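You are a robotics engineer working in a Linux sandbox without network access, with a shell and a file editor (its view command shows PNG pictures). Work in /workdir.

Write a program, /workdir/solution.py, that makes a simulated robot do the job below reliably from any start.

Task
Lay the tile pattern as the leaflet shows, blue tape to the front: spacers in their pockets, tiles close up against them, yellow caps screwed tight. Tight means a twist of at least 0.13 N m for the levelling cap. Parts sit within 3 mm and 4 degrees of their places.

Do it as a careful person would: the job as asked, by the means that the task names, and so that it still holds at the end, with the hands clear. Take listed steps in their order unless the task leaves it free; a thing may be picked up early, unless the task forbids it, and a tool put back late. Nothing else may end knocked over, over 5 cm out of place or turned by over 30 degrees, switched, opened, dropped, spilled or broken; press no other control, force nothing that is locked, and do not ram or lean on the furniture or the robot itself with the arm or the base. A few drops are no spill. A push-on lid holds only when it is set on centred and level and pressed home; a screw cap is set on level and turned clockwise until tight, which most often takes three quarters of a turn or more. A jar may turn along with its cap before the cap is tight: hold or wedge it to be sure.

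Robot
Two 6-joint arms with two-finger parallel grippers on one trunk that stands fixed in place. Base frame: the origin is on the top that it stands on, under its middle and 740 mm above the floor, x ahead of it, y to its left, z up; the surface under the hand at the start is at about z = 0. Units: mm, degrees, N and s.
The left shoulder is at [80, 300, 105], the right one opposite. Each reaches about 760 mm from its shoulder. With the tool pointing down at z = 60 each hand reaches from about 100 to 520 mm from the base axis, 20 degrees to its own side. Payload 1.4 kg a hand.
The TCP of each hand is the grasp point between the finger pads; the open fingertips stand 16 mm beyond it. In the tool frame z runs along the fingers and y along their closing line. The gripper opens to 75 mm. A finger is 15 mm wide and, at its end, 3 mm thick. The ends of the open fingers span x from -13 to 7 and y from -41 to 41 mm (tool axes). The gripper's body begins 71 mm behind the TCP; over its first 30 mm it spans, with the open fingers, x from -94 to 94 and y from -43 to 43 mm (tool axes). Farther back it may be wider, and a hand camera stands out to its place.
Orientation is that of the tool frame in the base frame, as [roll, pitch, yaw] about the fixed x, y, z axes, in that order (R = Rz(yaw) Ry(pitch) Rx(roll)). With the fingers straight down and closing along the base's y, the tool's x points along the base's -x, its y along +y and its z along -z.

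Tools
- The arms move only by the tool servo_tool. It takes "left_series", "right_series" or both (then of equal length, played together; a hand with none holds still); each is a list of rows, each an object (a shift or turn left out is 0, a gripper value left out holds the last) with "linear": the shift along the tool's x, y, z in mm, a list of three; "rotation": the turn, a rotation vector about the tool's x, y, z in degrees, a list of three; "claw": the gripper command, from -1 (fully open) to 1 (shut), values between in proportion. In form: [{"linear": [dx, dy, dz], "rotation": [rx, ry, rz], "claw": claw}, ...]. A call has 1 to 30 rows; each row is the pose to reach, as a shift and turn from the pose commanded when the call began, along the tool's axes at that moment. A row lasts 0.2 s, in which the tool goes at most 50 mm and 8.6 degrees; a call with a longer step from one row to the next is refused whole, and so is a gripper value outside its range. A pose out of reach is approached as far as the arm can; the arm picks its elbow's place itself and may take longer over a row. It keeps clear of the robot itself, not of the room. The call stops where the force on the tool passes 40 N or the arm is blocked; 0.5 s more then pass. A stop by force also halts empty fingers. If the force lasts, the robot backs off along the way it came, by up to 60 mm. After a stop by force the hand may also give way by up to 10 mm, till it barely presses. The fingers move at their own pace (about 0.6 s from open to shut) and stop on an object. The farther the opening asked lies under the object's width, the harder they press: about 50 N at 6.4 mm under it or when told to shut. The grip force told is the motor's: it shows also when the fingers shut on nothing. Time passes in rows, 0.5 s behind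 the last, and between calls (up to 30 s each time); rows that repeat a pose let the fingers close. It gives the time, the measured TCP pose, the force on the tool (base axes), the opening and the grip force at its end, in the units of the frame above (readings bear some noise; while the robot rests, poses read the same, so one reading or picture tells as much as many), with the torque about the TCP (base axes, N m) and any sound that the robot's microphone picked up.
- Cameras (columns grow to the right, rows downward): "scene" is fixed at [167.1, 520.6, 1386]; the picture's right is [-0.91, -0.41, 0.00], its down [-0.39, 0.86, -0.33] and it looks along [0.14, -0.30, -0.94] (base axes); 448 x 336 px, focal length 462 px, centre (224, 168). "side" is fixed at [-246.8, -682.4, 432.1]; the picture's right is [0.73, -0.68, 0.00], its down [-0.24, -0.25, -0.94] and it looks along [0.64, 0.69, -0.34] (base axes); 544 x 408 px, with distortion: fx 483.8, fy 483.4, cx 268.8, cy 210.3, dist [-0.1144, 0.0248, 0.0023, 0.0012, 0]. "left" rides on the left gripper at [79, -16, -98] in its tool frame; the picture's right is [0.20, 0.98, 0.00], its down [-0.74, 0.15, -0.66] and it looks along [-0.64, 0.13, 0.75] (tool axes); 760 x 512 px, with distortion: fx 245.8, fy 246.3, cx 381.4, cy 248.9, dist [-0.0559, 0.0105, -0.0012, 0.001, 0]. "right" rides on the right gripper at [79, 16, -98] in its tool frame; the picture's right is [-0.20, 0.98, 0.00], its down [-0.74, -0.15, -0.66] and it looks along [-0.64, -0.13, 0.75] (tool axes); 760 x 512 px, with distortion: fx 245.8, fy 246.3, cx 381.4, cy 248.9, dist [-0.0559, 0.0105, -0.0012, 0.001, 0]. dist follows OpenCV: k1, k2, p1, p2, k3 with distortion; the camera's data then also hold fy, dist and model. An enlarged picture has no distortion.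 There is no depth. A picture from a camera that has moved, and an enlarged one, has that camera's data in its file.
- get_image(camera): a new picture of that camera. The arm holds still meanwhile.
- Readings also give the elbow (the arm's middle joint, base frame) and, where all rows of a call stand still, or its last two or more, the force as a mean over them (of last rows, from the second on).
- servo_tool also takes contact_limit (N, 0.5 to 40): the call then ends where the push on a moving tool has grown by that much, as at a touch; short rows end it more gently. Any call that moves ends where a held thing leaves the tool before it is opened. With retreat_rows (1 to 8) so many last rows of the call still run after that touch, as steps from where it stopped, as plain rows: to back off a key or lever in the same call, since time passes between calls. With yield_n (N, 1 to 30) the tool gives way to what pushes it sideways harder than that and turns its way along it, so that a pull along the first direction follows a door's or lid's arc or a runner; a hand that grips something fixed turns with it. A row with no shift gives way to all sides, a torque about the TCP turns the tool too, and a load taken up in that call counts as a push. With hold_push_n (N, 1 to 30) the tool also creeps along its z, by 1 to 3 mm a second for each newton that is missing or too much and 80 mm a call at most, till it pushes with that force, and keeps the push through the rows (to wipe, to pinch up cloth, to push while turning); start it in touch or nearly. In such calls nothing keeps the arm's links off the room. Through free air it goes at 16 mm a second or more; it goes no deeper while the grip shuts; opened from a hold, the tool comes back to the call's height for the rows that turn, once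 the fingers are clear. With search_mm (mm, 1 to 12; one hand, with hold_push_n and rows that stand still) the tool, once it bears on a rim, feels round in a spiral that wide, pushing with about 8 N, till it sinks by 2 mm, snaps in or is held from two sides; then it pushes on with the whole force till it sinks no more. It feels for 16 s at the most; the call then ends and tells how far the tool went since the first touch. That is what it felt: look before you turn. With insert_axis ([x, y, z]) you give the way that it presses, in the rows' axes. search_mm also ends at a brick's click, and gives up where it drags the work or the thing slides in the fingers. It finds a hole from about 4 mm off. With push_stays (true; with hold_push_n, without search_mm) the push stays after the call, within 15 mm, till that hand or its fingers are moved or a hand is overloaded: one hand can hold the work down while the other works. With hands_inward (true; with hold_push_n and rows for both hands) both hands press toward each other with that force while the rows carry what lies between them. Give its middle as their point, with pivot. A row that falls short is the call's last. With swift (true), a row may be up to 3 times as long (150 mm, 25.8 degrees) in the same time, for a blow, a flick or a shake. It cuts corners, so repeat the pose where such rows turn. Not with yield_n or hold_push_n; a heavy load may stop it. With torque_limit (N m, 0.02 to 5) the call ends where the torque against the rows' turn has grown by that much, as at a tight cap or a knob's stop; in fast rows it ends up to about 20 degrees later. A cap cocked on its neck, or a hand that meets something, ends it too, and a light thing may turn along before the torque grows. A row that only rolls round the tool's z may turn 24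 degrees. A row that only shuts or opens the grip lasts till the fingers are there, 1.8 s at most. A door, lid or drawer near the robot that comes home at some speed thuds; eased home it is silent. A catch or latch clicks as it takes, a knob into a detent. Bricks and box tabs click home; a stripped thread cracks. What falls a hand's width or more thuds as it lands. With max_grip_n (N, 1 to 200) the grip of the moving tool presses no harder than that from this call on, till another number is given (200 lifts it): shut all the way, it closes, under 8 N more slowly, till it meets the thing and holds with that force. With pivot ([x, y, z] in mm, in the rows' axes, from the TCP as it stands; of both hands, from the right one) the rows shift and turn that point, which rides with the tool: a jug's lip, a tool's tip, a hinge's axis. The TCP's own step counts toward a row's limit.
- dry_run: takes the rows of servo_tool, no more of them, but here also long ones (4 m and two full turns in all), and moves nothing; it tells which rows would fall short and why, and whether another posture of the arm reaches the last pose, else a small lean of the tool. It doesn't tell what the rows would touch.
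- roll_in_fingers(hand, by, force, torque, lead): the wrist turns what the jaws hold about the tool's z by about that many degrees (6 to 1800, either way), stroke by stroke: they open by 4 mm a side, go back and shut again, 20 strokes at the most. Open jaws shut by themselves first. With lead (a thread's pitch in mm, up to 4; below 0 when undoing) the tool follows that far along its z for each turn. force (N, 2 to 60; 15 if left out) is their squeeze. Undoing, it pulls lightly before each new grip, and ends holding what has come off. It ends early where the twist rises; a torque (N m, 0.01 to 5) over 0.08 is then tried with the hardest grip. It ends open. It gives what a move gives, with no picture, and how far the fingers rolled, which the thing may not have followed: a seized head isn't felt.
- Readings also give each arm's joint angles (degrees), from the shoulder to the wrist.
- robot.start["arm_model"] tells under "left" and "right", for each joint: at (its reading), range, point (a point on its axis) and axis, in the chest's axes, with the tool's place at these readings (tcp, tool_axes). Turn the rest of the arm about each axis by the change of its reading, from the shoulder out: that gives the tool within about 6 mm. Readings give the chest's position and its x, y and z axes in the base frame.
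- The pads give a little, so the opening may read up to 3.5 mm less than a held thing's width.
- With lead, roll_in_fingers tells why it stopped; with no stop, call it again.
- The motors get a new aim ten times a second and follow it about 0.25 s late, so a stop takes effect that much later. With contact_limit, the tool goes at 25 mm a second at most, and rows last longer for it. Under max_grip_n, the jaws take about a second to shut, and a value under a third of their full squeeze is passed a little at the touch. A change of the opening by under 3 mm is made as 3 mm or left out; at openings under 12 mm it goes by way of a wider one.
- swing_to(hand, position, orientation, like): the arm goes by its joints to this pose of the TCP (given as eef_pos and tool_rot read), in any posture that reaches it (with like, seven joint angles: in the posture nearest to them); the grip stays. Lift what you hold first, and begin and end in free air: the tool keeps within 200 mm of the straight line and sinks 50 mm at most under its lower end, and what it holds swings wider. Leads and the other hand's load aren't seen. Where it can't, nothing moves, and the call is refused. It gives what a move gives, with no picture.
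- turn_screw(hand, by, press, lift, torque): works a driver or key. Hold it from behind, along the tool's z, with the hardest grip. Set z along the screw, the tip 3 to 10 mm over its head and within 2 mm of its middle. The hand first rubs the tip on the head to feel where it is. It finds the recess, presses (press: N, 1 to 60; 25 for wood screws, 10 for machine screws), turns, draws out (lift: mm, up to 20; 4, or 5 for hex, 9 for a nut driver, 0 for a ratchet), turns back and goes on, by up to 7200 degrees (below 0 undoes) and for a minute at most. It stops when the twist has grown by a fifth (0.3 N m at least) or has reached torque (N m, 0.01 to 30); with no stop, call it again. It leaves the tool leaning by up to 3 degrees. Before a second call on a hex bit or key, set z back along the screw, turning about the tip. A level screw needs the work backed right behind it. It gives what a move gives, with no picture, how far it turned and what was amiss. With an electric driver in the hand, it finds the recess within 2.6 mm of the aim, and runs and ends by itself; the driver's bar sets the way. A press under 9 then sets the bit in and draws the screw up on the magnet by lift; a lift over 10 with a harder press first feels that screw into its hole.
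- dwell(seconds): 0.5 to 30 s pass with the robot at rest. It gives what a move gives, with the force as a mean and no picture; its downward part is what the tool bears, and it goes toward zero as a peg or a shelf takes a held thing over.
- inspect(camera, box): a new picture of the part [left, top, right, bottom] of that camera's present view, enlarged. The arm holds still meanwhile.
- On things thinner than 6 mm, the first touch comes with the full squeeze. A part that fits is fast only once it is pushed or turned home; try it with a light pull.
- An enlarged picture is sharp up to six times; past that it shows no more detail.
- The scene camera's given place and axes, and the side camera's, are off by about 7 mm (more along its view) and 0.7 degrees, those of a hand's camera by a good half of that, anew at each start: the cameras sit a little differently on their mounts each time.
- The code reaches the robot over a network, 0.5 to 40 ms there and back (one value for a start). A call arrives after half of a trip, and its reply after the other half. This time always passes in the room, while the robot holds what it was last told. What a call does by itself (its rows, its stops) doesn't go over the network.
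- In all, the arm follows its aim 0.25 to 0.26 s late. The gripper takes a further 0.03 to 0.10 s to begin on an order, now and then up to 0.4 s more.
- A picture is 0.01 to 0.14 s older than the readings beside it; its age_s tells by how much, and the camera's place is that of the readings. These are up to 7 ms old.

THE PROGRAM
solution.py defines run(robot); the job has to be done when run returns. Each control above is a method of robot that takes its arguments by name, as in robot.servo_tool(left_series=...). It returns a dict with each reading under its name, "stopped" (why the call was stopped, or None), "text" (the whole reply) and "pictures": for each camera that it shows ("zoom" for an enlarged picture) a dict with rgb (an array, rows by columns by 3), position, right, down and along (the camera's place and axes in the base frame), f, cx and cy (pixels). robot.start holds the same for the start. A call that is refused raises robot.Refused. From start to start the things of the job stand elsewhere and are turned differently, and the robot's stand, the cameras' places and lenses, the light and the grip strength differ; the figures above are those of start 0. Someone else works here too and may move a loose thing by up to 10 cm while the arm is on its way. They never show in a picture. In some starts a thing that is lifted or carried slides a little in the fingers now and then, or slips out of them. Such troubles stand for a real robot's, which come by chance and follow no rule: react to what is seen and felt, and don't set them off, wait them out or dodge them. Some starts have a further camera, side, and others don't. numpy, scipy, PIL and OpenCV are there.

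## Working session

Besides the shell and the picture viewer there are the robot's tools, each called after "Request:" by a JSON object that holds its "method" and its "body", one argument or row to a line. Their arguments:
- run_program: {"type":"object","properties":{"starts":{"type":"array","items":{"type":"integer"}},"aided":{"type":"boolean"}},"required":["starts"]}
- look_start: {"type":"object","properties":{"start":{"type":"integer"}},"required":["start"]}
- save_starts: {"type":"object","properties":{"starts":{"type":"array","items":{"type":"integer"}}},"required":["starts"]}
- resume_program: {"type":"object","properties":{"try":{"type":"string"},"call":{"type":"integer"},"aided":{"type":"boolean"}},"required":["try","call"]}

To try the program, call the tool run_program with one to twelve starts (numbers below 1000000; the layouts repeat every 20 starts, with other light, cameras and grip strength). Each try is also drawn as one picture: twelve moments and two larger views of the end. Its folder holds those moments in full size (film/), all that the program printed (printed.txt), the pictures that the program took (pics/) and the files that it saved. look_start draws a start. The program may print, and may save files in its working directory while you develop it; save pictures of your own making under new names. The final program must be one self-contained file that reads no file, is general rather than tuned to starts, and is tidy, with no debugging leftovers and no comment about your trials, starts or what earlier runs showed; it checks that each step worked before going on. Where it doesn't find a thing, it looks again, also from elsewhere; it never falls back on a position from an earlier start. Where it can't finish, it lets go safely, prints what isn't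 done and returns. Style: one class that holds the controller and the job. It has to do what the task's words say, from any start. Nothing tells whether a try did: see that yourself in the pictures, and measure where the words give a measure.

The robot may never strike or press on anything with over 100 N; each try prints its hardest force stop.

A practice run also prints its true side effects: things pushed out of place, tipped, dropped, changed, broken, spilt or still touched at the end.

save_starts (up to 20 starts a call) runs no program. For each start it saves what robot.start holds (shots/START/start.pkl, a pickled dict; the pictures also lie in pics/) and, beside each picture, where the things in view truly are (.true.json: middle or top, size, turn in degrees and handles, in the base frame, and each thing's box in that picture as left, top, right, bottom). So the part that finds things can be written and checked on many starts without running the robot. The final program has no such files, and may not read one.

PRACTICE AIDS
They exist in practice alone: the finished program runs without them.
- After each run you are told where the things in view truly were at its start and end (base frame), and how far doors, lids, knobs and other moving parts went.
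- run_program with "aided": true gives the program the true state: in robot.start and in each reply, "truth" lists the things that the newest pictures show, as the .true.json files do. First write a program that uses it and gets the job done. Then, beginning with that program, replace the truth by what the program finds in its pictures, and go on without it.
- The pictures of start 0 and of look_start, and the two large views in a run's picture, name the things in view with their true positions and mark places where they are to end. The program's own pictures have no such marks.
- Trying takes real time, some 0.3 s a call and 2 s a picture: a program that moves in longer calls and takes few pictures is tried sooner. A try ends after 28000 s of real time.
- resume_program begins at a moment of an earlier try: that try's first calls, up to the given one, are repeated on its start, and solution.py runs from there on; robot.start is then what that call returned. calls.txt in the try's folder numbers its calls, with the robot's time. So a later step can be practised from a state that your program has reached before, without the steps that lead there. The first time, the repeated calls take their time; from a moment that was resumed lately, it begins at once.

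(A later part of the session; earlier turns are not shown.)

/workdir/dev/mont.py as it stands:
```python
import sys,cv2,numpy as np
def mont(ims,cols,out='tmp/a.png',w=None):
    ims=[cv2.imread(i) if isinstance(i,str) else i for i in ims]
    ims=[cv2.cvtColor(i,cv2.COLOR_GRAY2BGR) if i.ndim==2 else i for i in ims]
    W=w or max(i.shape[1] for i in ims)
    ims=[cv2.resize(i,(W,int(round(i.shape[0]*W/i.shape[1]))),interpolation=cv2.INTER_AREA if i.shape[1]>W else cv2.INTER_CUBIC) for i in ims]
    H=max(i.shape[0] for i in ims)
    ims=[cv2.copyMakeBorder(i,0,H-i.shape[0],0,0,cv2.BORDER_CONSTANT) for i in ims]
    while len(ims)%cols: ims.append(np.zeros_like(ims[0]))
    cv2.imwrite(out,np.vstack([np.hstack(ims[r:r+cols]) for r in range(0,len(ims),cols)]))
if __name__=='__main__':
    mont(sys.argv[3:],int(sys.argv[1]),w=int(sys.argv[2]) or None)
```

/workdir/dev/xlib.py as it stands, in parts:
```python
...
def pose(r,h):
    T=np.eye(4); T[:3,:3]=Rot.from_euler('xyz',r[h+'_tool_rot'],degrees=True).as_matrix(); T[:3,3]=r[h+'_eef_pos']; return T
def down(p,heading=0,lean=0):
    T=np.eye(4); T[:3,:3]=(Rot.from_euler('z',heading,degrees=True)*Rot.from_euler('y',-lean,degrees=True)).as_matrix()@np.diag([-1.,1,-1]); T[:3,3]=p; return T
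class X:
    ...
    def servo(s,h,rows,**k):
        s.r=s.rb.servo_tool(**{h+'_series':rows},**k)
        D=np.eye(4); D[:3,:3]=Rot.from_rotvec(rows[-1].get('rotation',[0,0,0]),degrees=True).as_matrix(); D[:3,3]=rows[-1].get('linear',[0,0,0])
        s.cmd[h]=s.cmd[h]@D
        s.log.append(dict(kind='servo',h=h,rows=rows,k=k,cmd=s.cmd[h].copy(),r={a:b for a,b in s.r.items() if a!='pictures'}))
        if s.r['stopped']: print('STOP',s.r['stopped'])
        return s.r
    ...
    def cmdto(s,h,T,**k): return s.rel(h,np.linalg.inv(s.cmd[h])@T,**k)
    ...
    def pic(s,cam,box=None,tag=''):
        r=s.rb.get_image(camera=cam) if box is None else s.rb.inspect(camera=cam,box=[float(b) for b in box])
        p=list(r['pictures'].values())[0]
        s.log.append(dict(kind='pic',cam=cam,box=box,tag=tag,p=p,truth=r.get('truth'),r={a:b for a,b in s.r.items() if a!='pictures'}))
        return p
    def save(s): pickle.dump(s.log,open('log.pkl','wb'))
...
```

View /workdir/tmp/b.png

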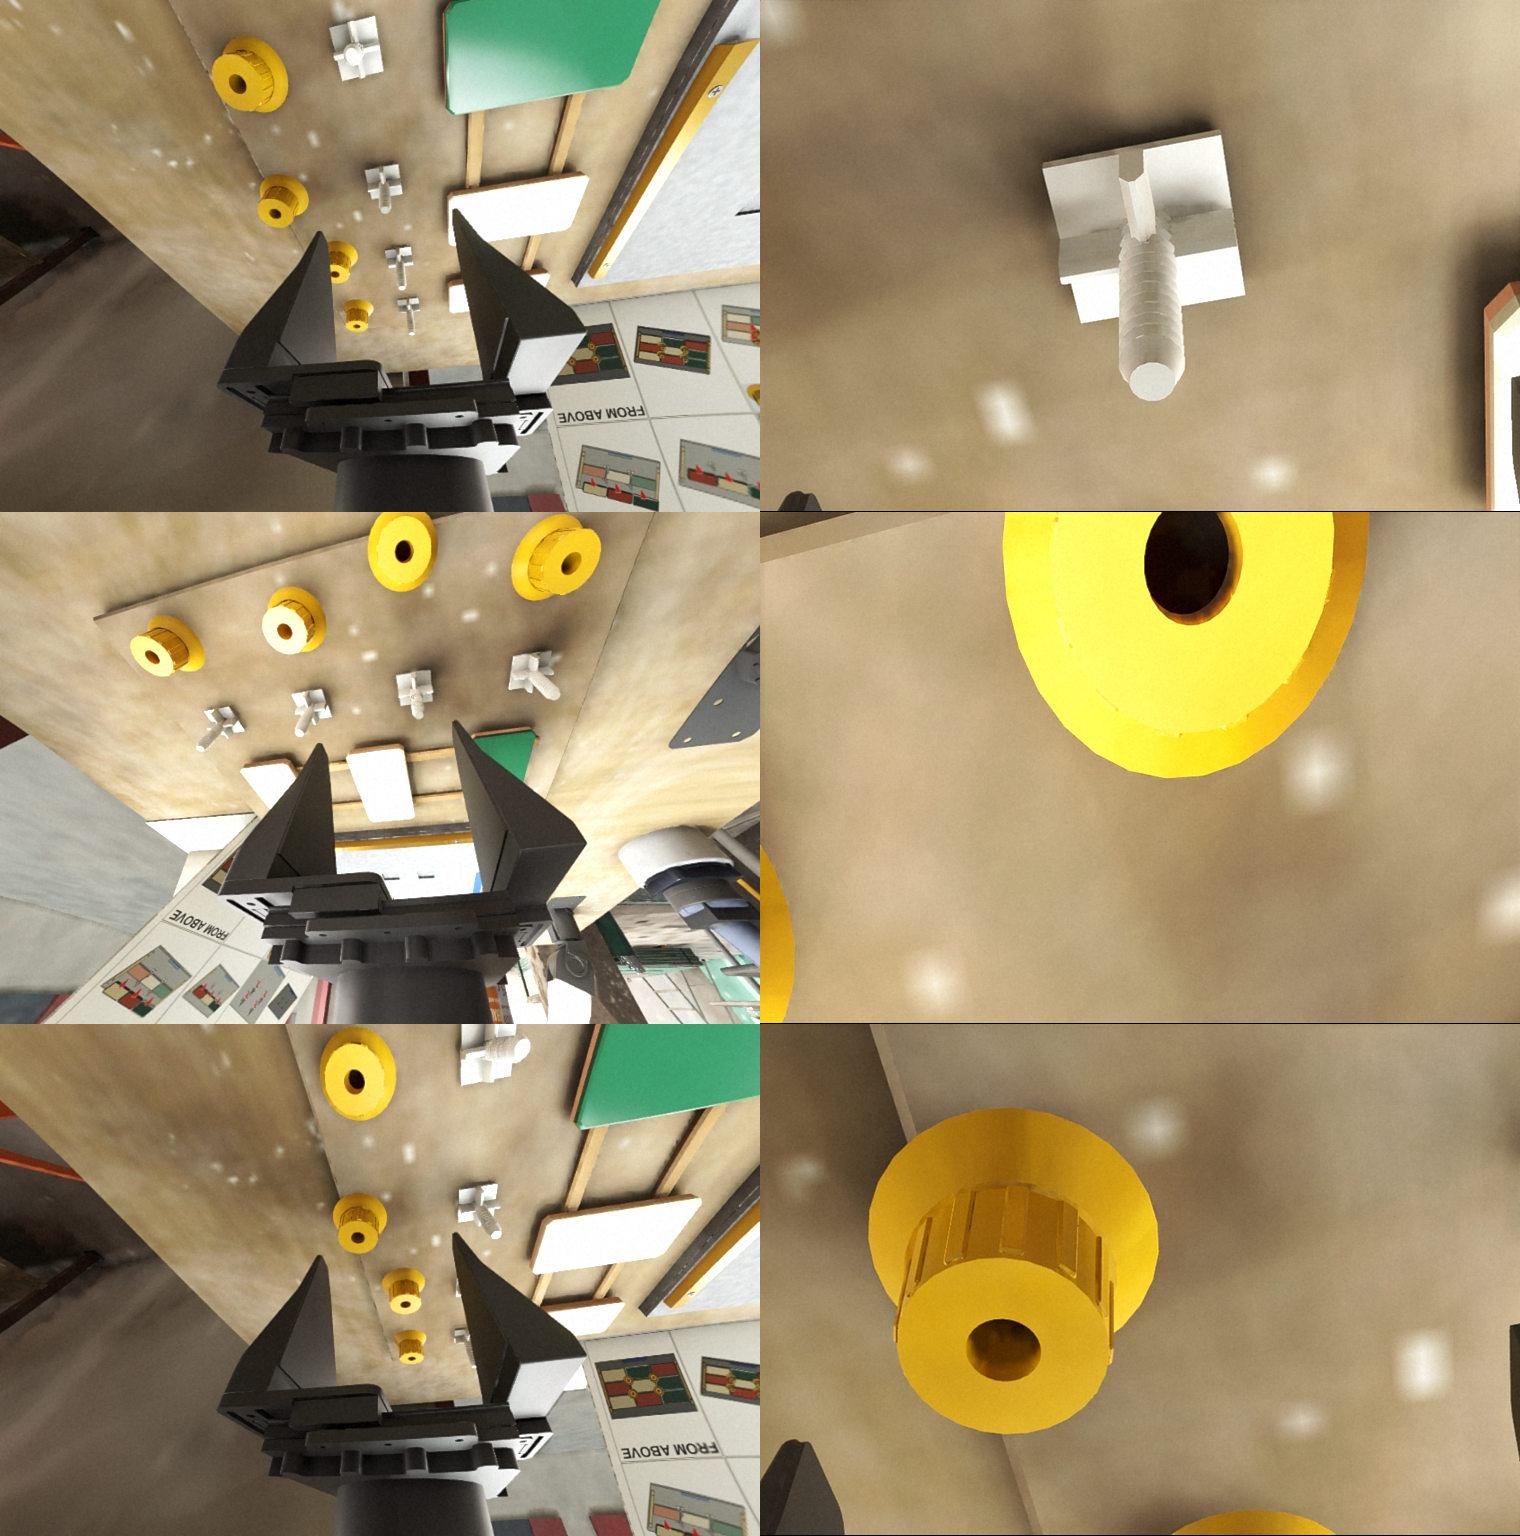

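View /workdir/tmp/a.png

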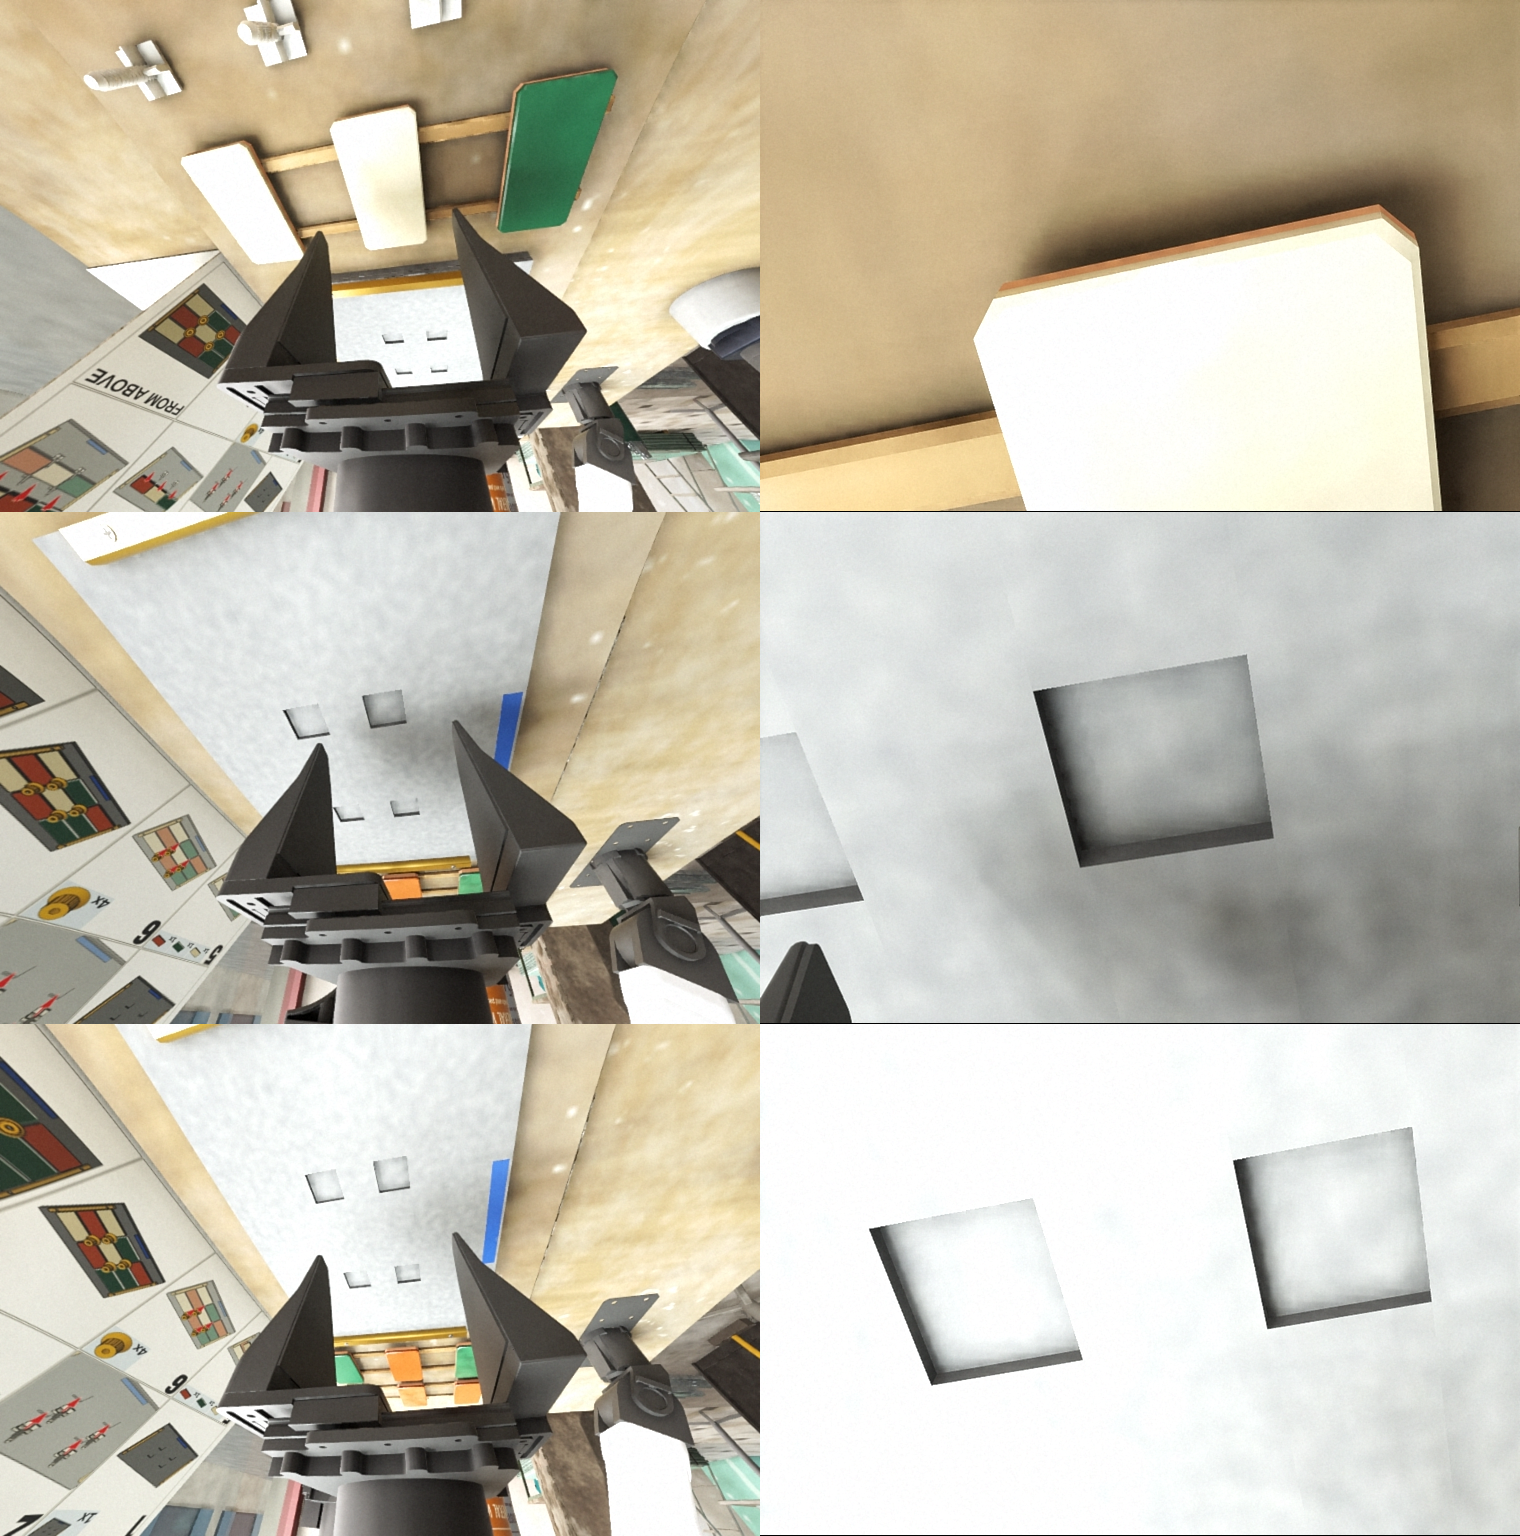

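```bash
cd /workdir; cat >> dev/xlib.py <<'EOF'
class Kin:
    def __init__(s,start,h):
        m=start['arm_model'][h]; s.idx=[0,1,3,4,5,6]; c=np.array(start['chest position'])
        s.at=np.array(m['at'])[s.idx]; s.rng=np.array(m['range'])[s.idx]; s.pt=np.array(m['point'])[s.idx]+c
        s.ax=np.array(m['axis'])[s.idx]; s.ax/=np.linalg.norm(s.ax,axis=1)[:,None]
        s.T0=np.eye(4); s.T0[:3,:3]=Rot.from_matrix(np.array(m['tool_axes']).T).as_matrix(); s.T0[:3,3]=np.array(m['tcp'])+c
    def fk(s,q):
        T=np.eye(4); P=[];A=[]
        Rs=Rot.from_rotvec(s.ax*np.radians(q-s.at)[:,None]).as_matrix()
        for i in range(6):
            P.append(T[:3,:3]@s.pt[i]+T[:3,3]); A.append(T[:3,:3]@s.ax[i])
            E=np.eye(4); E[:3,:3]=Rs[i]; E[:3,3]=s.pt[i]-Rs[i]@s.pt[i]; T=T@E
        T=T@s.T0; A=np.array(A); J=np.vstack([np.cross(A,T[:3,3]-np.array(P)).T*np.pi/180,A.T])
        return T,J
    def ik(s,T,q=None):
        q=(s.at if q is None else q).copy()
        for i in range(40):
            F,J=s.fk(q); e=np.r_[T[:3,3]-F[:3,3],Rot.from_matrix(T[:3,:3]@F[:3,:3].T).as_rotvec(degrees=True)]
            if np.abs(e).max()<.005: return q,(np.minimum(q-s.rng[:,0],s.rng[:,1]-q)).min()
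            d=np.linalg.solve(J.T@J+1e-3*np.eye(6),J.T@e); q=q+d*min(1,25/np.abs(d).max())
        return q,-99
EOF
cat > dev/e2.py <<'EOF'
def run(robot):
    x=X(robot); h='right'; t0=time.time()
    T=down([300,-80,110],90); x.cmdto(h,T)
    for i in range(3):
        x.r=robot.dwell(seconds=1); x.log.append(dict(kind='dwell',h=h,cmd=x.cmd[h].copy(),r={a:b for a,b in x.r.items() if a!='pictures'}))
    def step(v,**k):
        U=x.cmd[h].copy(); U[:3,3]+=v; x.cmdto(h,U,**k)
    for ax in np.eye(3)[[2,0,1]]:
        for sg,n in((-1,8),(1,16),(-1,8)):
            for i in range(n): step(ax*sg*1.0)
    for i in range(6): step(np.zeros(3))
    print('real',time.time()-t0,'robot',x.r['t'])
    x.save()
EOF
cat dev/xlib.py dev/e2.py > solution.py
```

```text
(no output)
```

Request:
{"method": "run_program", "body": {
  "starts": [0,22]
}}

```text
start 0: the program ran to its end; ended at 81 s after 106 calls; force stops 0; side effects: none; picture: runs/005_start0/film.png
truly, at the start (base frame, mm): backer board middle [370.0, 40.0, 23.0], turned -90.0 degrees; glazed tile middle [370.0, 425.0, 23.0], turned -90.0 degrees; glazed tile middle [265.0, 295.0, 23.0], turned -90.0 degrees; glazed tile middle [370.0, -215.0, 23.0], turned -90.0 degrees; glazed tile middle [475.0, 295.0, 23.0], turned -90.0 degrees; glazed tile middle [475.0, -215.0, 23.0], turned -90.0 degrees; glazed tile middle [265.0, 425.0, 23.0], turned -90.0 degrees; glazed tile middle [265.0, -215.0, 23.0], turned -90.0 degrees; glazed tile middle [370.0, 295.0, 23.0], turned -90.0 degrees; glazed tile middle [475.0, 425.0, 23.0], turned -90.0 degrees; levelling spacer middle [250.0, -310.0, 32.0], turned -90.0 degrees; levelling spacer middle [330.0, -310.0, 32.0], turned -90.0 degrees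; levelling spacer middle [410.0, -310.0, 32.0], turned -90.0 degrees; levelling spacer middle [490.0, -310.0, 32.0], turned -90.0 degrees; levelling cap middle [250.0, -372.0, 24.0], turned -90.0 degrees; levelling cap middle [328.0, -390.0, 24.0], turned -78.0 degrees
truly, at the end (base frame, mm): backer board middle [370.0, 40.0, 23.0], turned -90.0 degrees; glazed tile middle [370.0, 425.0, 23.0], turned -90.0 degrees; glazed tile middle [265.0, 295.0, 23.0], turned -90.0 degrees; glazed tile middle [370.0, -215.0, 23.0], turned -90.0 degrees; glazed tile middle [475.0, 295.0, 23.0], turned -90.0 degrees; glazed tile middle [475.0, -215.0, 23.0], turned -90.0 degrees; glazed tile middle [265.0, 425.0, 23.0], turned -90.0 degrees; glazed tile middle [265.0, -215.0, 23.0], turned -90.0 degrees; glazed tile middle [370.0, 295.0, 23.0], turned -90.0 degrees; glazed tile middle [475.0, 425.0, 23.0], turned -90.0 degrees; levelling spacer middle [250.0, -310.0, 32.0], turned -90.0 degrees; levelling spacer middle [330.0, -310.0, 32.0], turned -90.0 degrees; levelling spacer middle [410.0, -310.0, 32.0], turned -90.0 degrees; levelling spacer middle [490.0, -310.0, 32.0], turned -90.0 degrees; levelling cap middle [250.0, -372.0, 24.0], turned -90.0 degrees; levelling cap middle [328.0, -390.0, 24.0], turned -78.0 degrees
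real 181.8880114555359 robot 81.3

start 22: the program ran to its end; ended at 81 s after 106 calls; force stops 0; side effects: none; picture: runs/005_start22/film.png
truly, at the start (base frame, mm): backer board middle [370.0, 40.0, 23.0], turned -90.0 degrees; glazed tile middle [370.0, 425.0, 23.0], turned -90.0 degrees; glazed tile middle [265.0, 295.0, 23.0], turned -90.0 degrees; glazed tile middle [370.0, -215.0, 23.0], turned -90.0 degrees; glazed tile middle [475.0, 295.0, 23.0], turned -90.0 degrees; glazed tile middle [475.0, -215.0, 23.0], turned -90.0 degrees; glazed tile middle [265.0, 425.0, 23.0], turned -90.0 degrees; glazed tile middle [265.0, -215.0, 23.0], turned -90.0 degrees; glazed tile middle [370.0, 295.0, 23.0], turned -90.0 degrees; glazed tile middle [475.0, 425.0, 23.0], turned -90.0 degrees; levelling spacer middle [250.0, -310.0, 32.0], turned -90.0 degrees; levelling spacer middle [330.0, -310.0, 32.0], turned -90.0 degrees; levelling spacer middle [393.0, -293.0, 32.0], turned -109.0 degrees; levelling spacer middle [490.0, -310.0, 32.0], turned -90.0 degrees; levelling cap middle [250.0, -372.0, 24.0], turned -90.0 degrees; levelling cap middle [330.0, -372.0, 24.0], turned -90.0 degrees
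truly, at the end (base frame, mm): backer board middle [370.0, 40.0, 23.0], turned -90.0 degrees; glazed tile middle [370.0, 425.0, 23.0], turned -90.0 degrees; glazed tile middle [265.0, 295.0, 23.0], turned -90.0 degrees; glazed tile middle [370.0, -215.0, 23.0], turned -90.0 degrees; glazed tile middle [475.0, 295.0, 23.0], turned -90.0 degrees; glazed tile middle [475.0, -215.0, 23.0], turned -90.0 degrees; glazed tile middle [265.0, 425.0, 23.0], turned -90.0 degrees; glazed tile middle [265.0, -215.0, 23.0], turned -90.0 degrees; glazed tile middle [370.0, 295.0, 23.0], turned -90.0 degrees; glazed tile middle [475.0, 425.0, 23.0], turned -90.0 degrees; levelling spacer middle [250.0, -310.0, 32.0], turned -90.0 degrees; levelling spacer middle [330.0, -310.0, 32.0], turned -90.0 degrees; levelling spacer middle [393.0, -293.0, 32.0], turned -109.0 degrees; levelling spacer middle [490.0, -310.0, 32.0], turned -90.0 degrees; levelling cap middle [250.0, -372.0, 24.0], turned -90.0 degrees; levelling cap middle [330.0, -372.0, 24.0], turned -90.0 degrees
real 185.72843265533447 robot 81.4
```

```bash
cd /workdir; ls -lt --time-style=full-iso runs | head -4; cat > dev/an2.py <<'EOF'
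import sys; sys.path.insert(0,'dev')
from xlib import *
import matplotlib; matplotlib.use('Agg'); import matplotlib.pyplot as plt
EOF
python3 dev/an2.py
```

```text
total 20
drwxr-xr-x 4 agent agent 4096 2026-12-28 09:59:29.463979997 +0000 005_start22
drwxr-xr-x 4 agent agent 4096 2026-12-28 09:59:25.851979845 +0000 005_start0
drwxr-xr-x 4 agent agent 4096 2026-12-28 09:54:22.627967055 +0000 004_start0Traceback (most recent call last):
  File "/workdir/dev/an2.py", line 3, in <module>
    import matplotlib; matplotlib.use('Agg'); import matplotlib.pyplot as plt
    ^^^^^^^^^^^^^^^^^
ModuleNotFoundError: No module named 'matplotlib'
```

```bash
cd /workdir; cat > dev/an2.py <<'EOF'
import sys; sys.path.insert(0,'dev')
from xlib import *
np.set_printoptions(precision=2,suppress=True,linewidth=200,sign=' ',floatmode='fixed')
st=pickle.load(open('shots/0/start.pkl','rb')); K=Kin(st,'right')
L=pickle.load(open(sys.argv[1]+'/log.pkl','rb'))
q=None;c0=L[0]['cmd'][:3,3]
for e in L:
    M=pose(e['r'],'right'); q,_=K.ik(M,q); qc,_=K.ik(e['cmd'],q)
    print(e['kind'][0],e['cmd'][:3,3]-c0,M[:3,3]-c0,'q',q[:4],'qc-q',(qc-q)[:6],e['r']['right_ft_force'])
print(q,e['r']['right_joint angles'])
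EOF
python3 dev/an2.py runs/005_start0
```

```text
s [ 0.00  0.00  0.00] [-1.30 -1.20  2.20] q [ 47.54  18.47  85.96  75.76] qc-q [ 0.16  0.20  0.25 -0.64  0.36 -0.04] [0.0, -0.6, -0.4]
d [ 0.00  0.00  0.00] [-1.20 -1.40  2.20] q [ 47.51  18.45  85.99  75.75] qc-q [ 0.20  0.22  0.23 -0.64  0.36 -0.00] [-0.5, -0.3, 0.0]
d [ 0.00  0.00  0.00] [-1.20 -1.30  2.20] q [ 47.52  18.47  85.96  75.76] qc-q [ 0.19  0.20  0.25 -0.64  0.36 -0.01] [-0.2, -1.0, -0.3]
d [ 0.00  0.00  0.00] [-1.20 -1.30  2.20] q [ 47.52  18.47  85.96  75.76] qc-q [ 0.19  0.20  0.25 -0.64  0.36 -0.01] [-0.6, -0.1, 0.0]
s [ 0.00  0.00 -1.00] [-0.40 -0.20  1.20] q [ 47.55  18.51  86.10  75.30] qc-q [ 0.16  0.17  0.33 -0.41  0.35 -0.04] [-1.7, -1.0, 0.0]
s [ 0.00  0.00 -2.00] [-1.00 -0.20 -0.90] q [ 47.62  18.56  86.53  74.96] qc-q [ 0.09  0.12  0.12 -0.30  0.36 -0.11] [-1.8, -2.4, -0.8]
s [ 0.00  0.00 -3.00] [-0.80 -0.30 -0.80] q [ 47.62  18.51  86.57  74.90] qc-q [ 0.09  0.18  0.30 -0.46  0.28 -0.11] [0.2, -0.3, 0.2]
s [ 0.00  0.00 -4.00] [-0.50 -0.10 -1.60] q [ 47.61  18.46  86.80  74.58] qc-q [ 0.10  0.24  0.28 -0.36  0.28 -0.10] [0.3, 0.5, 0.3]
s [ 0.00  0.00 -5.00] [-0.80 -0.40 -3.40] q [ 47.58  18.44  87.24  74.23] qc-q [ 0.13  0.26  0.06 -0.24  0.35 -0.07] [0.4, 0.0, -0.3]
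s [ 0.00  0.00 -6.00] [-0.80 -0.40 -3.40] q [ 47.58  18.44  87.24  74.23] qc-q [ 0.13  0.27  0.28 -0.46  0.35 -0.07] [-0.5, -0.2, 0.4]
s [ 0.00  0.00 -7.00] [-0.80 -0.60 -5.70] q [ 47.56  18.43  87.78  73.70] qc-q [ 0.15  0.30 -0.05 -0.16  0.35 -0.05] [0.2, 1.1, -0.1]
s [ 0.00  0.00 -8.00] [-0.70 -0.70 -5.70] q [ 47.56  18.50  87.71  73.78] qc-q [ 0.14  0.24  0.24 -0.46  0.28 -0.06] [-0.1, -0.1, 0.4]
s [ 0.00  0.00 -7.00] [-0.70 -0.70 -5.70] q [ 47.56  18.50  87.71  73.78] qc-q [ 0.14  0.23  0.03 -0.24  0.28 -0.06] [-0.2, 0.1, -0.4]
s [ 0.00  0.00 -6.00] [-0.70 -0.80 -5.70] q [ 47.55  18.48  87.73  73.78] qc-q [ 0.15  0.23 -0.21 -0.01  0.28 -0.05] [0.0, -0.2, 0.4]
s [ 0.00  0.00 -5.00] [-0.60 -0.70 -5.20] q [ 47.55  18.51  87.58  73.90] qc-q [ 0.16  0.20 -0.27  0.09  0.28 -0.04] [-0.7, -0.8, 0.1]
s [ 0.00  0.00 -4.00] [-0.70  0.20 -4.30] q [ 47.65  18.54  87.31  74.06] qc-q [ 0.06  0.16 -0.22  0.16  0.35  0.06] [-2.3, -2.1, -0.5]
s [ 0.00  0.00 -3.00] [-0.30  0.00 -2.50] q [ 47.57  18.43  87.03  74.31] qc-q [ 0.13  0.26 -0.16  0.13  0.34  0.03] [-1.1, -1.0, 0.0]
s [ 0.00  0.00 -2.00] [-0.80  0.10 -2.20] q [ 47.65  18.49  86.90  74.52] qc-q [ 0.06  0.19 -0.25  0.14  0.35  0.06] [-2.7, -2.7, -1.0]
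s [ 0.00  0.00 -1.00] [-0.40 -0.80 -1.30] q [ 47.50  18.41  86.80  74.70] qc-q [ 0.21  0.27 -0.37  0.19  0.35  0.11] [-0.1, -0.4, -0.4]
s [ 0.00  0.00  0.00] [-0.60 -0.40 -0.90] q [ 47.60  18.50  86.61  74.87] qc-q [ 0.10  0.17 -0.39  0.24  0.28  0.10] [0.6, -0.9, -1.0]
s [ 0.00  0.00  1.00] [-0.50  0.30  1.60] q [ 47.67  18.49  86.04  75.31] qc-q [ 0.04  0.18 -0.05  0.03  0.28  0.04] [-2.2, -3.1, -2.2]
s [ 0.00  0.00  2.00] [-0.40  0.10  1.90] q [ 47.64  18.47  85.99  75.38] qc-q [ 0.07  0.19 -0.23  0.19  0.28  0.07] [0.8, -0.5, -1.0]
s [ 0.00  0.00  3.00] [-0.60 -0.10  2.00] q [ 47.64  18.41  86.06  75.38] qc-q [ 0.07  0.25 -0.51  0.41  0.28  0.07] [-0.3, -0.5, -0.2]
s [ 0.00  0.00  4.00] [ 0.20  0.20  4.70] q [ 47.55  18.51  85.30  75.97] qc-q [ 0.16  0.15  0.02  0.05  0.34  0.16] [-1.5, -0.9, -0.3]
s [ 0.00  0.00  5.00] [-0.30  0.10  4.80] q [ 47.63  18.48  85.32  76.04] qc-q [ 0.08  0.18 -0.23  0.21  0.28  0.08] [0.0, -0.4, -0.7]
s [ 0.00  0.00  6.00] [-1.00  0.20  6.30] q [ 47.68  18.45  85.02  76.44] qc-q [ 0.02  0.21 -0.15  0.04  0.35  0.02] [-1.0, -1.2, -1.8]
s [ 0.00  0.00  7.00] [-0.00 -0.90  6.70] q [ 47.47  18.37  85.04  76.43] qc-q [ 0.24  0.29 -0.40  0.26  0.28  0.14] [0.4, 1.1, 0.4]
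s [ 0.00  0.00  8.00] [-0.30  0.00  7.70] q [ 47.61  18.47  84.68  76.69] qc-q [ 0.09  0.20 -0.28  0.24  0.28  0.09] [-0.5, -0.2, -0.3]
s [ 0.00  0.00  7.00] [-0.20  0.10  7.60] q [ 47.61  18.50  84.66  76.68] qc-q [ 0.09  0.16 -0.03  0.02  0.28  0.09] [-0.2, 0.2, 0.0]
s [ 0.00  0.00  6.00] [-1.00  0.00  6.80] q [ 47.69  18.49  84.87  76.62] qc-q [ 0.01  0.17 -0.01 -0.15  0.28  0.01] [0.5, 0.5, 0.8]
s [ 0.00  0.00  5.00] [-0.00 -0.40  6.40] q [ 47.50  18.51  84.92  76.48] qc-q [ 0.21  0.15  0.17 -0.23  0.35  0.21] [0.2, 0.6, 1.2]
s [ 0.00  0.00  4.00] [-0.90 -0.10  4.30] q [ 47.67  18.49  85.44  76.05] qc-q [ 0.04  0.17 -0.12 -0.03  0.28  0.04] [-0.9, 0.5, 1.2]
s [ 0.00  0.00  3.00] [-1.10 -0.90  2.20] q [ 47.61  18.46  85.97  75.69] qc-q [ 0.10  0.19 -0.43  0.10  0.29  0.10] [0.5, 0.6, 0.2]
s [ 0.00  0.00  2.00] [-0.40 -0.30  2.10] q [ 47.59  18.54  85.88  75.57] qc-q [ 0.12  0.12 -0.11 -0.00  0.28  0.12] [0.4, 0.2, 1.0]
s [ 0.00  0.00  1.00] [-0.70 -0.10  1.90] q [ 47.65  18.53  85.94  75.52] qc-q [ 0.06  0.14  0.05 -0.18  0.28  0.06] [0.2, 0.9, 0.5]
s [ 0.00  0.00  0.00] [-1.50 -0.10  0.40] q [ 47.72  18.46  86.36  75.22] qc-q [-0.01  0.21 -0.15 -0.11  0.36  0.09] [0.0, -0.4, 0.5]
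s [-1.00  0.00  0.00] [-2.40  0.20 -0.90] q [ 47.89  18.45  86.69  74.98] qc-q [-0.06  0.07 -0.28  0.08  0.29  0.04] [1.2, 0.6, -0.3]
s [-2.00  0.00  0.00] [-2.40  0.00 -0.80] q [ 47.87  18.42  86.71  74.99] qc-q [ 0.08 -0.05 -0.09  0.02  0.29  0.18] [0.6, 0.8, 0.1]
s [-3.00  0.00  0.00] [-3.20  0.80 -0.70] q [ 48.06  18.42  86.69  75.01] qc-q [ 0.01 -0.21  0.13 -0.05  0.29  0.21] [0.3, 0.4, 0.3]
s [-4.00  0.00  0.00] [-4.00  0.20 -0.80] q [ 48.09  18.33  86.85  75.09] qc-q [ 0.10 -0.27  0.18 -0.17  0.30  0.30] [2.7, 1.8, 1.7]
s [-5.00  0.00  0.00] [-5.40 -1.00 -1.30] q [ 48.12  18.06  87.34  75.01] qc-q [ 0.18 -0.14 -0.12 -0.14  0.30  0.39] [1.0, 0.7, -0.2]
s [-6.00  0.00  0.00] [-6.90 -0.90 -1.30] q [ 48.31  17.85  87.62  74.94] qc-q [ 0.11 -0.09 -0.20 -0.12  0.31  0.31] [0.9, 0.2, -0.1]
s [-7.00  0.00  0.00] [-7.30 -0.60 -1.40] q [ 48.40  17.84  87.66  74.91] qc-q [ 0.15 -0.23 -0.04 -0.14  0.30  0.36] [0.9, 0.8, 1.0]
s [-8.00  0.00  0.00] [-8.00 -1.40 -1.20] q [ 48.38  17.62  87.90  74.89] qc-q [ 0.30 -0.16 -0.09 -0.16  0.31  0.30] [-1.6, -0.7, -0.8]
s [-7.00  0.00  0.00] [-8.70 -0.60 -1.40] q [ 48.56  17.64  87.92  74.85] qc-q [-0.01 -0.03 -0.30 -0.08  0.31  0.09] [0.7, -0.3, -0.6]
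s [-6.00  0.00  0.00] [-8.20 -0.60 -1.10] q [ 48.50  17.71  87.75  74.94] qc-q [-0.07  0.05 -0.34 -0.12  0.31  0.03] [-0.3, -0.3, -0.4]
s [-5.00  0.00  0.00] [-6.60  0.10  0.10] q [ 48.38  17.67  87.48  74.83] qc-q [-0.07  0.24 -0.26  0.04  0.28 -0.07] [0.0, -0.2, -1.0]
s [-4.00  0.00  0.00] [-6.30  0.10  0.10] q [ 48.34  17.72  87.42  74.84] qc-q [-0.16  0.35 -0.40  0.07  0.28 -0.16] [-0.7, 0.0, -1.1]
s [-3.00  0.00  0.00] [-5.00  0.70  0.80] q [ 48.25  17.87  87.04  74.93] qc-q [-0.19  0.34 -0.22  0.03  0.27 -0.19] [-1.2, 0.1, -0.9]
s [-2.00  0.00  0.00] [-3.90  0.00  0.50] q [ 48.05  17.92  87.04  74.88] qc-q [-0.10  0.44 -0.42  0.13  0.27 -0.10] [-0.2, -0.7, -0.5]
s [-1.00  0.00  0.00] [-2.90  0.00  0.30] q [ 47.89  18.14  86.80  74.97] qc-q [-0.06  0.38 -0.38  0.09  0.35 -0.06] [-0.5, -0.9, -1.2]
s [ 0.00  0.00  0.00] [-2.30 -0.20  0.20] q [ 47.81  18.19  86.76  74.96] qc-q [-0.10  0.48 -0.54  0.15  0.35  0.00] [-2.8, -1.8, -2.1]
s [ 1.00  0.00  0.00] [-0.60 -1.00  0.50] q [ 47.51  18.19  86.67  74.91] qc-q [ 0.08  0.63 -0.66  0.26  0.34  0.08] [-0.7, -1.5, -0.1]
s [ 2.00  0.00  0.00] [ 0.50 -0.10 -0.80] q [ 47.51  18.59  86.45  74.80] qc-q [-0.04  0.39 -0.65  0.41  0.28 -0.04] [-3.0, -1.4, -1.0]
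s [ 3.00  0.00  0.00] [ 1.20 -0.60 -0.30] q [ 47.37  18.61  86.31  74.92] qc-q [-0.02  0.53 -0.72  0.35  0.28 -0.02] [-1.5, -1.2, 0.4]
s [ 4.00  0.00  0.00] [ 2.60  0.10 -0.20] q [ 47.28  18.94  85.85  75.06] qc-q [-0.05  0.35 -0.46  0.27  0.28 -0.05] [-0.2, -0.8, -0.4]
s [ 5.00  0.00  0.00] [ 4.20 -0.10 -0.00] q [ 47.03  19.10  85.57  75.10] qc-q [ 0.09  0.35 -0.40  0.27  0.35 -0.01] [-1.1, -1.4, -0.2]
s [ 6.00  0.00  0.00] [ 4.20  0.00  0.10] q [ 47.08  19.05  85.62  75.04] qc-q [-0.07  0.55 -0.65  0.39  0.27 -0.18] [-1.1, -0.4, -0.9]
s [ 7.00  0.00  0.00] [ 5.10  0.80  0.30] q [ 47.06  19.32  85.21  75.18] qc-q [-0.17  0.44 -0.45  0.31  0.27 -0.27] [-0.4, -0.3, 0.1]
s [ 8.00  0.00  0.00] [ 6.40  0.50 -0.30] q [ 46.88  19.47  85.13  75.10] qc-q [-0.10  0.44 -0.59  0.44  0.27 -0.21] [-1.4, -0.9, -0.3]
s [ 7.00  0.00  0.00] [ 5.90  0.90 -0.20] q [ 46.99  19.45  85.14  75.11] qc-q [-0.10  0.30 -0.39  0.38  0.27 -0.10] [-0.1, -0.6, 0.0]
s [ 6.00  0.00  0.00] [ 5.40  1.50  0.10] q [ 47.12  19.46  85.06  75.18] qc-q [-0.11  0.14 -0.09  0.25  0.27 -0.02] [2.2, 1.8, 1.3]
s [ 5.00  0.00  0.00] [ 4.80 -0.50 -1.10] q [ 46.96  19.32  85.55  75.11] qc-q [ 0.16  0.12 -0.38  0.27  0.28  0.16] [2.1, 0.7, 0.8]
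s [ 4.00  0.00  0.00] [ 4.30  0.20 -1.10] q [ 47.10  19.35  85.52  75.12] qc-q [ 0.13 -0.06 -0.13  0.20  0.28  0.24] [0.4, 1.9, 0.5]
s [ 3.00  0.00  0.00] [ 4.30  0.20 -1.10] q [ 47.10  19.35  85.52  75.12] qc-q [ 0.25 -0.22  0.08  0.15  0.28  0.35] [1.0, 1.2, -0.8]
s [ 2.00  0.00  0.00] [ 3.50 -0.20 -1.50] q [ 47.15  19.30  85.70  75.13] qc-q [ 0.32 -0.32  0.10  0.08  0.29  0.42] [0.8, 0.6, -0.2]
s [ 1.00  0.00  0.00] [ 2.00 -1.30 -1.80] q [ 47.20  19.02  86.16  75.09] qc-q [ 0.39 -0.19 -0.15  0.07  0.29  0.49] [1.7, 1.0, 0.2]
s [ 0.00  0.00  0.00] [ 1.40 -0.90 -1.70] q [ 47.32  18.99  86.17  75.11] qc-q [ 0.39 -0.32  0.04  0.01  0.29  0.49] [1.5, -0.3, -0.2]
s [ 0.00 -1.00  0.00] [ 0.30 -2.00 -1.90] q [ 47.33  18.64  86.69  74.94] qc-q [ 0.27 -0.14 -0.25  0.12  0.29  0.37] [1.0, 1.1, 0.0]
s [ 0.00 -2.00  0.00] [ 0.30 -2.60 -1.30] q [ 47.26  18.53  86.69  75.04] qc-q [ 0.23 -0.20 -0.03 -0.04  0.29  0.33] [0.7, 1.1, -1.0]
s [ 0.00 -3.00  0.00] [ 0.70 -3.10 -1.50] q [ 47.15  18.53  86.75  75.00] qc-q [ 0.23 -0.36  0.14 -0.05  0.29  0.23] [-0.3, 0.7, 0.2]
s [ 0.00 -4.00  0.00] [-0.30 -4.10 -1.60] q [ 47.19  18.28  87.12  74.95] qc-q [ 0.08 -0.28 -0.02 -0.05  0.22  0.08] [0.4, 0.7, 0.1]
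s [ 0.00 -5.00  0.00] [-1.00 -5.70 -1.20] q [ 47.06  17.84  87.59  74.84] qc-q [ 0.11 -0.01 -0.26 -0.00  0.29  0.01] [1.0, 1.9, 0.2]
s [ 0.00 -6.00  0.00] [ 0.10 -6.40 -1.40] q [ 46.85  17.90  87.56  74.81] qc-q [ 0.20 -0.23 -0.02 -0.03  0.29  0.10] [1.0, 1.1, 0.0]
s [ 0.00 -7.00  0.00] [-0.40 -7.00 -1.40] q [ 46.84  17.86  87.63  74.92] qc-q [ 0.10 -0.35  0.13 -0.19  0.30  0.00] [-0.1, 1.2, 0.4]
s [ 0.00 -8.00  0.00] [-0.90 -7.40 -1.50] q [ 46.86  17.70  87.86  74.85] qc-q [-0.03 -0.36  0.12 -0.17  0.30 -0.03] [0.5, 0.7, 0.2]
s [ 0.00 -7.00  0.00] [-1.10 -7.10 -1.60] q [ 46.92  17.72  87.85  74.84] qc-q [ 0.02 -0.22 -0.10 -0.10  0.30  0.02] [0.6, 0.0, 0.5]
s [ 0.00 -6.00  0.00] [-0.80 -7.20 -1.20] q [ 46.87  17.75  87.73  74.93] qc-q [ 0.18 -0.08 -0.19 -0.15  0.30  0.18] [-0.3, -0.6, 0.1]
s [ 0.00 -5.00  0.00] [-1.00 -5.80 -0.60] q [ 47.07  17.66  87.66  74.80] qc-q [ 0.10  0.17 -0.34  0.04  0.29  0.20] [-0.8, -0.9, -0.4]
s [ 0.00 -4.00  0.00] [-1.90 -4.70 -0.90] q [ 47.29  17.71  87.67  74.74] qc-q [-0.02  0.29 -0.57  0.15  0.29  0.08] [-0.4, -0.4, 0.1]
s [ 0.00 -3.00  0.00] [-1.40 -4.60 -0.50] q [ 47.25  17.80  87.46  74.86] qc-q [ 0.14  0.37 -0.58  0.09  0.29  0.24] [0.0, -1.2, -0.9]
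s [ 0.00 -2.00  0.00] [-1.00 -2.80  0.40] q [ 47.40  17.89  87.11  74.85] qc-q [ 0.09  0.45 -0.45  0.16  0.28  0.19] [-1.5, -1.4, -0.6]
s [ 0.00 -1.00  0.00] [-1.10 -1.80 -0.20] q [ 47.53  18.03  87.06  74.76] qc-q [ 0.07  0.47 -0.62  0.30  0.28  0.27] [-0.1, -1.3, -1.0]
s [ 0.00  0.00  0.00] [-0.00  0.40  0.10] q [ 47.64  18.43  86.44  74.83] qc-q [ 0.07  0.24 -0.23  0.28  0.27  0.26] [0.2, -0.7, 0.0]
s [ 0.00  1.00  0.00] [ 0.10  0.50  0.10] q [ 47.64  18.46  86.40  74.84] qc-q [ 0.17  0.37 -0.41  0.33  0.27  0.37] [-1.2, 0.0, -0.2]
s [ 0.00  2.00  0.00] [-0.20  0.80  0.10] q [ 47.71  18.47  86.39  74.84] qc-q [ 0.21  0.54 -0.63  0.39  0.27  0.41] [-1.1, -0.2, -1.0]
s [ 0.00  3.00  0.00] [-0.60  1.00 -0.10] q [ 47.74  18.64  86.22  75.05] qc-q [ 0.29  0.54 -0.69  0.24  0.35  0.49] [-2.4, -2.3, -2.1]
s [ 0.00  4.00  0.00] [-0.40  2.80 -0.10] q [ 47.92  18.84  85.94  74.99] qc-q [ 0.22  0.51 -0.64  0.36  0.34  0.42] [-0.5, -0.1, 0.1]
s [ 0.00  5.00  0.00] [ 0.30  3.70  0.10] q [ 47.96  19.03  85.64  75.03] qc-q [ 0.28  0.49 -0.56  0.37  0.27  0.48] [-0.4, -0.4, -0.6]
s [ 0.00  6.00  0.00] [ 0.30  5.50 -0.70] q [ 48.15  19.48  85.23  75.13] qc-q [ 0.20  0.21 -0.39  0.33  0.28  0.40] [0.8, -0.3, -0.4]
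s [ 0.00  7.00  0.00] [-0.10  5.90 -0.40] q [ 48.21  19.41  85.24  75.12] qc-q [ 0.24  0.45 -0.63  0.41  0.34  0.44] [-0.4, -0.2, -1.1]
s [ 0.00  8.00  0.00] [-0.30  7.40 -1.00] q [ 48.42  19.71  84.99  75.14] qc-q [ 0.14  0.32 -0.61  0.45  0.27  0.33] [0.7, -0.4, 0.0]
s [ 0.00  7.00  0.00] [-0.20  7.20 -0.90] q [ 48.39  19.69  84.99  75.16] qc-q [ 0.06  0.17 -0.38  0.37  0.27  0.26] [-0.4, -0.3, 0.0]
s [ 0.00  6.00  0.00] [-0.00  6.90 -1.00] q [ 48.33  19.67  85.04  75.13] qc-q [ 0.01  0.02 -0.20  0.34  0.27  0.21] [-0.1, 0.6, 0.3]
s [ 0.00  5.00  0.00] [ 1.00  5.80 -0.90] q [ 48.08  19.66  85.04  75.14] qc-q [ 0.16 -0.14  0.04  0.26  0.27  0.16] [-0.2, 0.4, 0.0]
s [ 0.00  4.00  0.00] [-0.00  6.10 -0.70] q [ 48.24  19.55  85.14  75.15] qc-q [-0.10 -0.20  0.16  0.20  0.27 -0.00] [-0.4, 0.2, 0.2]
s [ 0.00  3.00  0.00] [ 0.10  4.80 -1.10] q [ 48.08  19.49  85.33  75.16] qc-q [-0.05 -0.31  0.20  0.12  0.28 -0.05] [1.8, 2.4, 0.1]
s [ 0.00  2.00  0.00] [-0.60  4.10 -1.70] q [ 48.08  19.40  85.60  75.12] qc-q [-0.16 -0.39  0.16  0.11  0.29 -0.16] [2.1, 1.8, 0.5]
s [ 0.00  1.00  0.00] [-0.80  2.60 -1.00] q [ 47.95  19.11  85.83  75.18] qc-q [-0.13 -0.27  0.16 -0.01  0.29 -0.13] [-0.2, 1.3, -0.3]
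s [ 0.00  0.00  0.00] [-1.70  1.30 -1.50] q [ 47.91  18.89  86.25  75.12] qc-q [-0.20 -0.22 -0.04 -0.00  0.30 -0.20] [-2.6, -0.2, -0.9]
s [ 0.00  0.00  0.00] [-1.80  1.40 -1.40] q [ 47.93  18.89  86.23  75.14] qc-q [-0.23 -0.22 -0.02 -0.02  0.30 -0.23] [1.1, 1.2, 0.7]
s [ 0.00  0.00  0.00] [-1.80  1.40 -1.40] q [ 47.93  18.89  86.23  75.14] qc-q [-0.23 -0.22 -0.02 -0.02  0.30 -0.23] [-0.2, 0.1, -0.8]
s [ 0.00  0.00  0.00] [-1.80  1.40 -1.40] q [ 47.93  18.89  86.23  75.14] qc-q [-0.23 -0.22 -0.02 -0.02  0.30 -0.23] [-0.2, 0.5, 0.1]
s [ 0.00  0.00  0.00] [-1.70  1.40 -1.40] q [ 47.92  18.91  86.21  75.14] qc-q [-0.21 -0.24  0.00 -0.03  0.30 -0.21] [0.1, -0.1, -0.7]
s [ 0.00  0.00  0.00] [-1.70  1.40 -1.40] q [ 47.92  18.91  86.21  75.14] qc-q [-0.21 -0.24  0.00 -0.03  0.30 -0.21] [0.7, 0.3, -0.2]
s [ 0.00  0.00  0.00] [-1.70  1.40 -1.40] q [ 47.92  18.91  86.21  75.14] qc-q [-0.21 -0.24  0.00 -0.03  0.30 -0.21] [0.5, 0.1, 0.2]
[ 47.92  18.91  86.21  75.14  89.71 -42.08] [47.9, 18.9, 0.0, 86.2, 75.1, 89.7, -42.0]
```

```bash
cd /workdir; python3 -c "
import sys; sys.path.insert(0,'dev')
from mont import *
ims=[]
for i in range(20):
    a=cv2.imread(f'shots/{i}/pics/000_right.png')[230:400,540:760]; b=cv2.imread(f'shots/{i}/pics/000_left.png')[230:400,0:220]
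    m=np.hstack([a,b]); m=np.clip(m*1.5,0,255).astype(np.uint8); cv2.putText(m,str(i),(2,20),0,.7,(0,0,255),2); ims.append(m)
mont(ims,4)"
cat > dev/e3.py <<'EOF'
def run(robot):
    x=X(robot); rng=np.random.default_rng(1)
    b=[t for t in robot.start['truth'] if 'board' in t['name']][0]; c=np.array(b['centre'])
    K={h:Kin(robot.start,h) for h in('left','right')}
    def line(h,T):
        A=x.cmd[h]; qa,_=K[h].ik(A); qb,_=K[h].ik(T)
        n=int(max(2,np.ceil(np.linalg.norm(A[:3,3]-T[:3,3])/30),np.ceil(np.abs(qa-qb).max()/5)))
        rows=[]
        for i in range(1,n+1):
            F=K[h].fk(qa+(qb-qa)*i/n)[0] if i<n else T
            D=np.linalg.inv(A)@F; rows.append((F))
        for k in range(0,n,30):
            A=x.cmd[h]; rr=[]
            for F in rows[k:k+30]:
                D=np.linalg.inv(A)@F; rr.append({'linear':D[:3,3].tolist(),'rotation':Rot.from_matrix(D[:3,:3]).as_rotvec(degrees=True).tolist()})
            x.servo(h,rr)
    for h,sg in(('right',1),('left',-1)):
        home=down([280,-sg*330,150]); line(h,home); n=0
        while n<18:
            T=down([c[0]+rng.uniform(-90,40),c[1]+sg*rng.uniform(-150,60),rng.uniform(70,130)],sg*rng.uniform(-20,140),rng.uniform(-3,3))
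            q,m=K[h].ik(T)
            if m<3: continue
            line(h,T); x.pic(h,tag='board'); n+=1
            if n%6==0:
                x.pic(h,[190,60,570,316],tag='board2')
                for v in ([3,3,0],[-6,-6,0],[6,-6,0],[-6,6,0]):
                    U=x.cmd[h].copy(); U[:3,3]+=v; x.cmdto(h,U); x.pic(h,tag='small')
        line(h,down([c[0]-40,c[1]-sg*110,90],sg*90))
        for claw in(-1,-.35,.3,1):
            x.servo(h,[{'claw':claw}]*3); x.pic(h,tag='finger'); x.pic(h,[285,155,485,290],tag='fingerz')
        x.servo(h,[{'claw':-1}]); line(h,home)
    x.save()
EOF
cat dev/xlib.py dev/e3.py > solution.py
```

```text
(no output)
```

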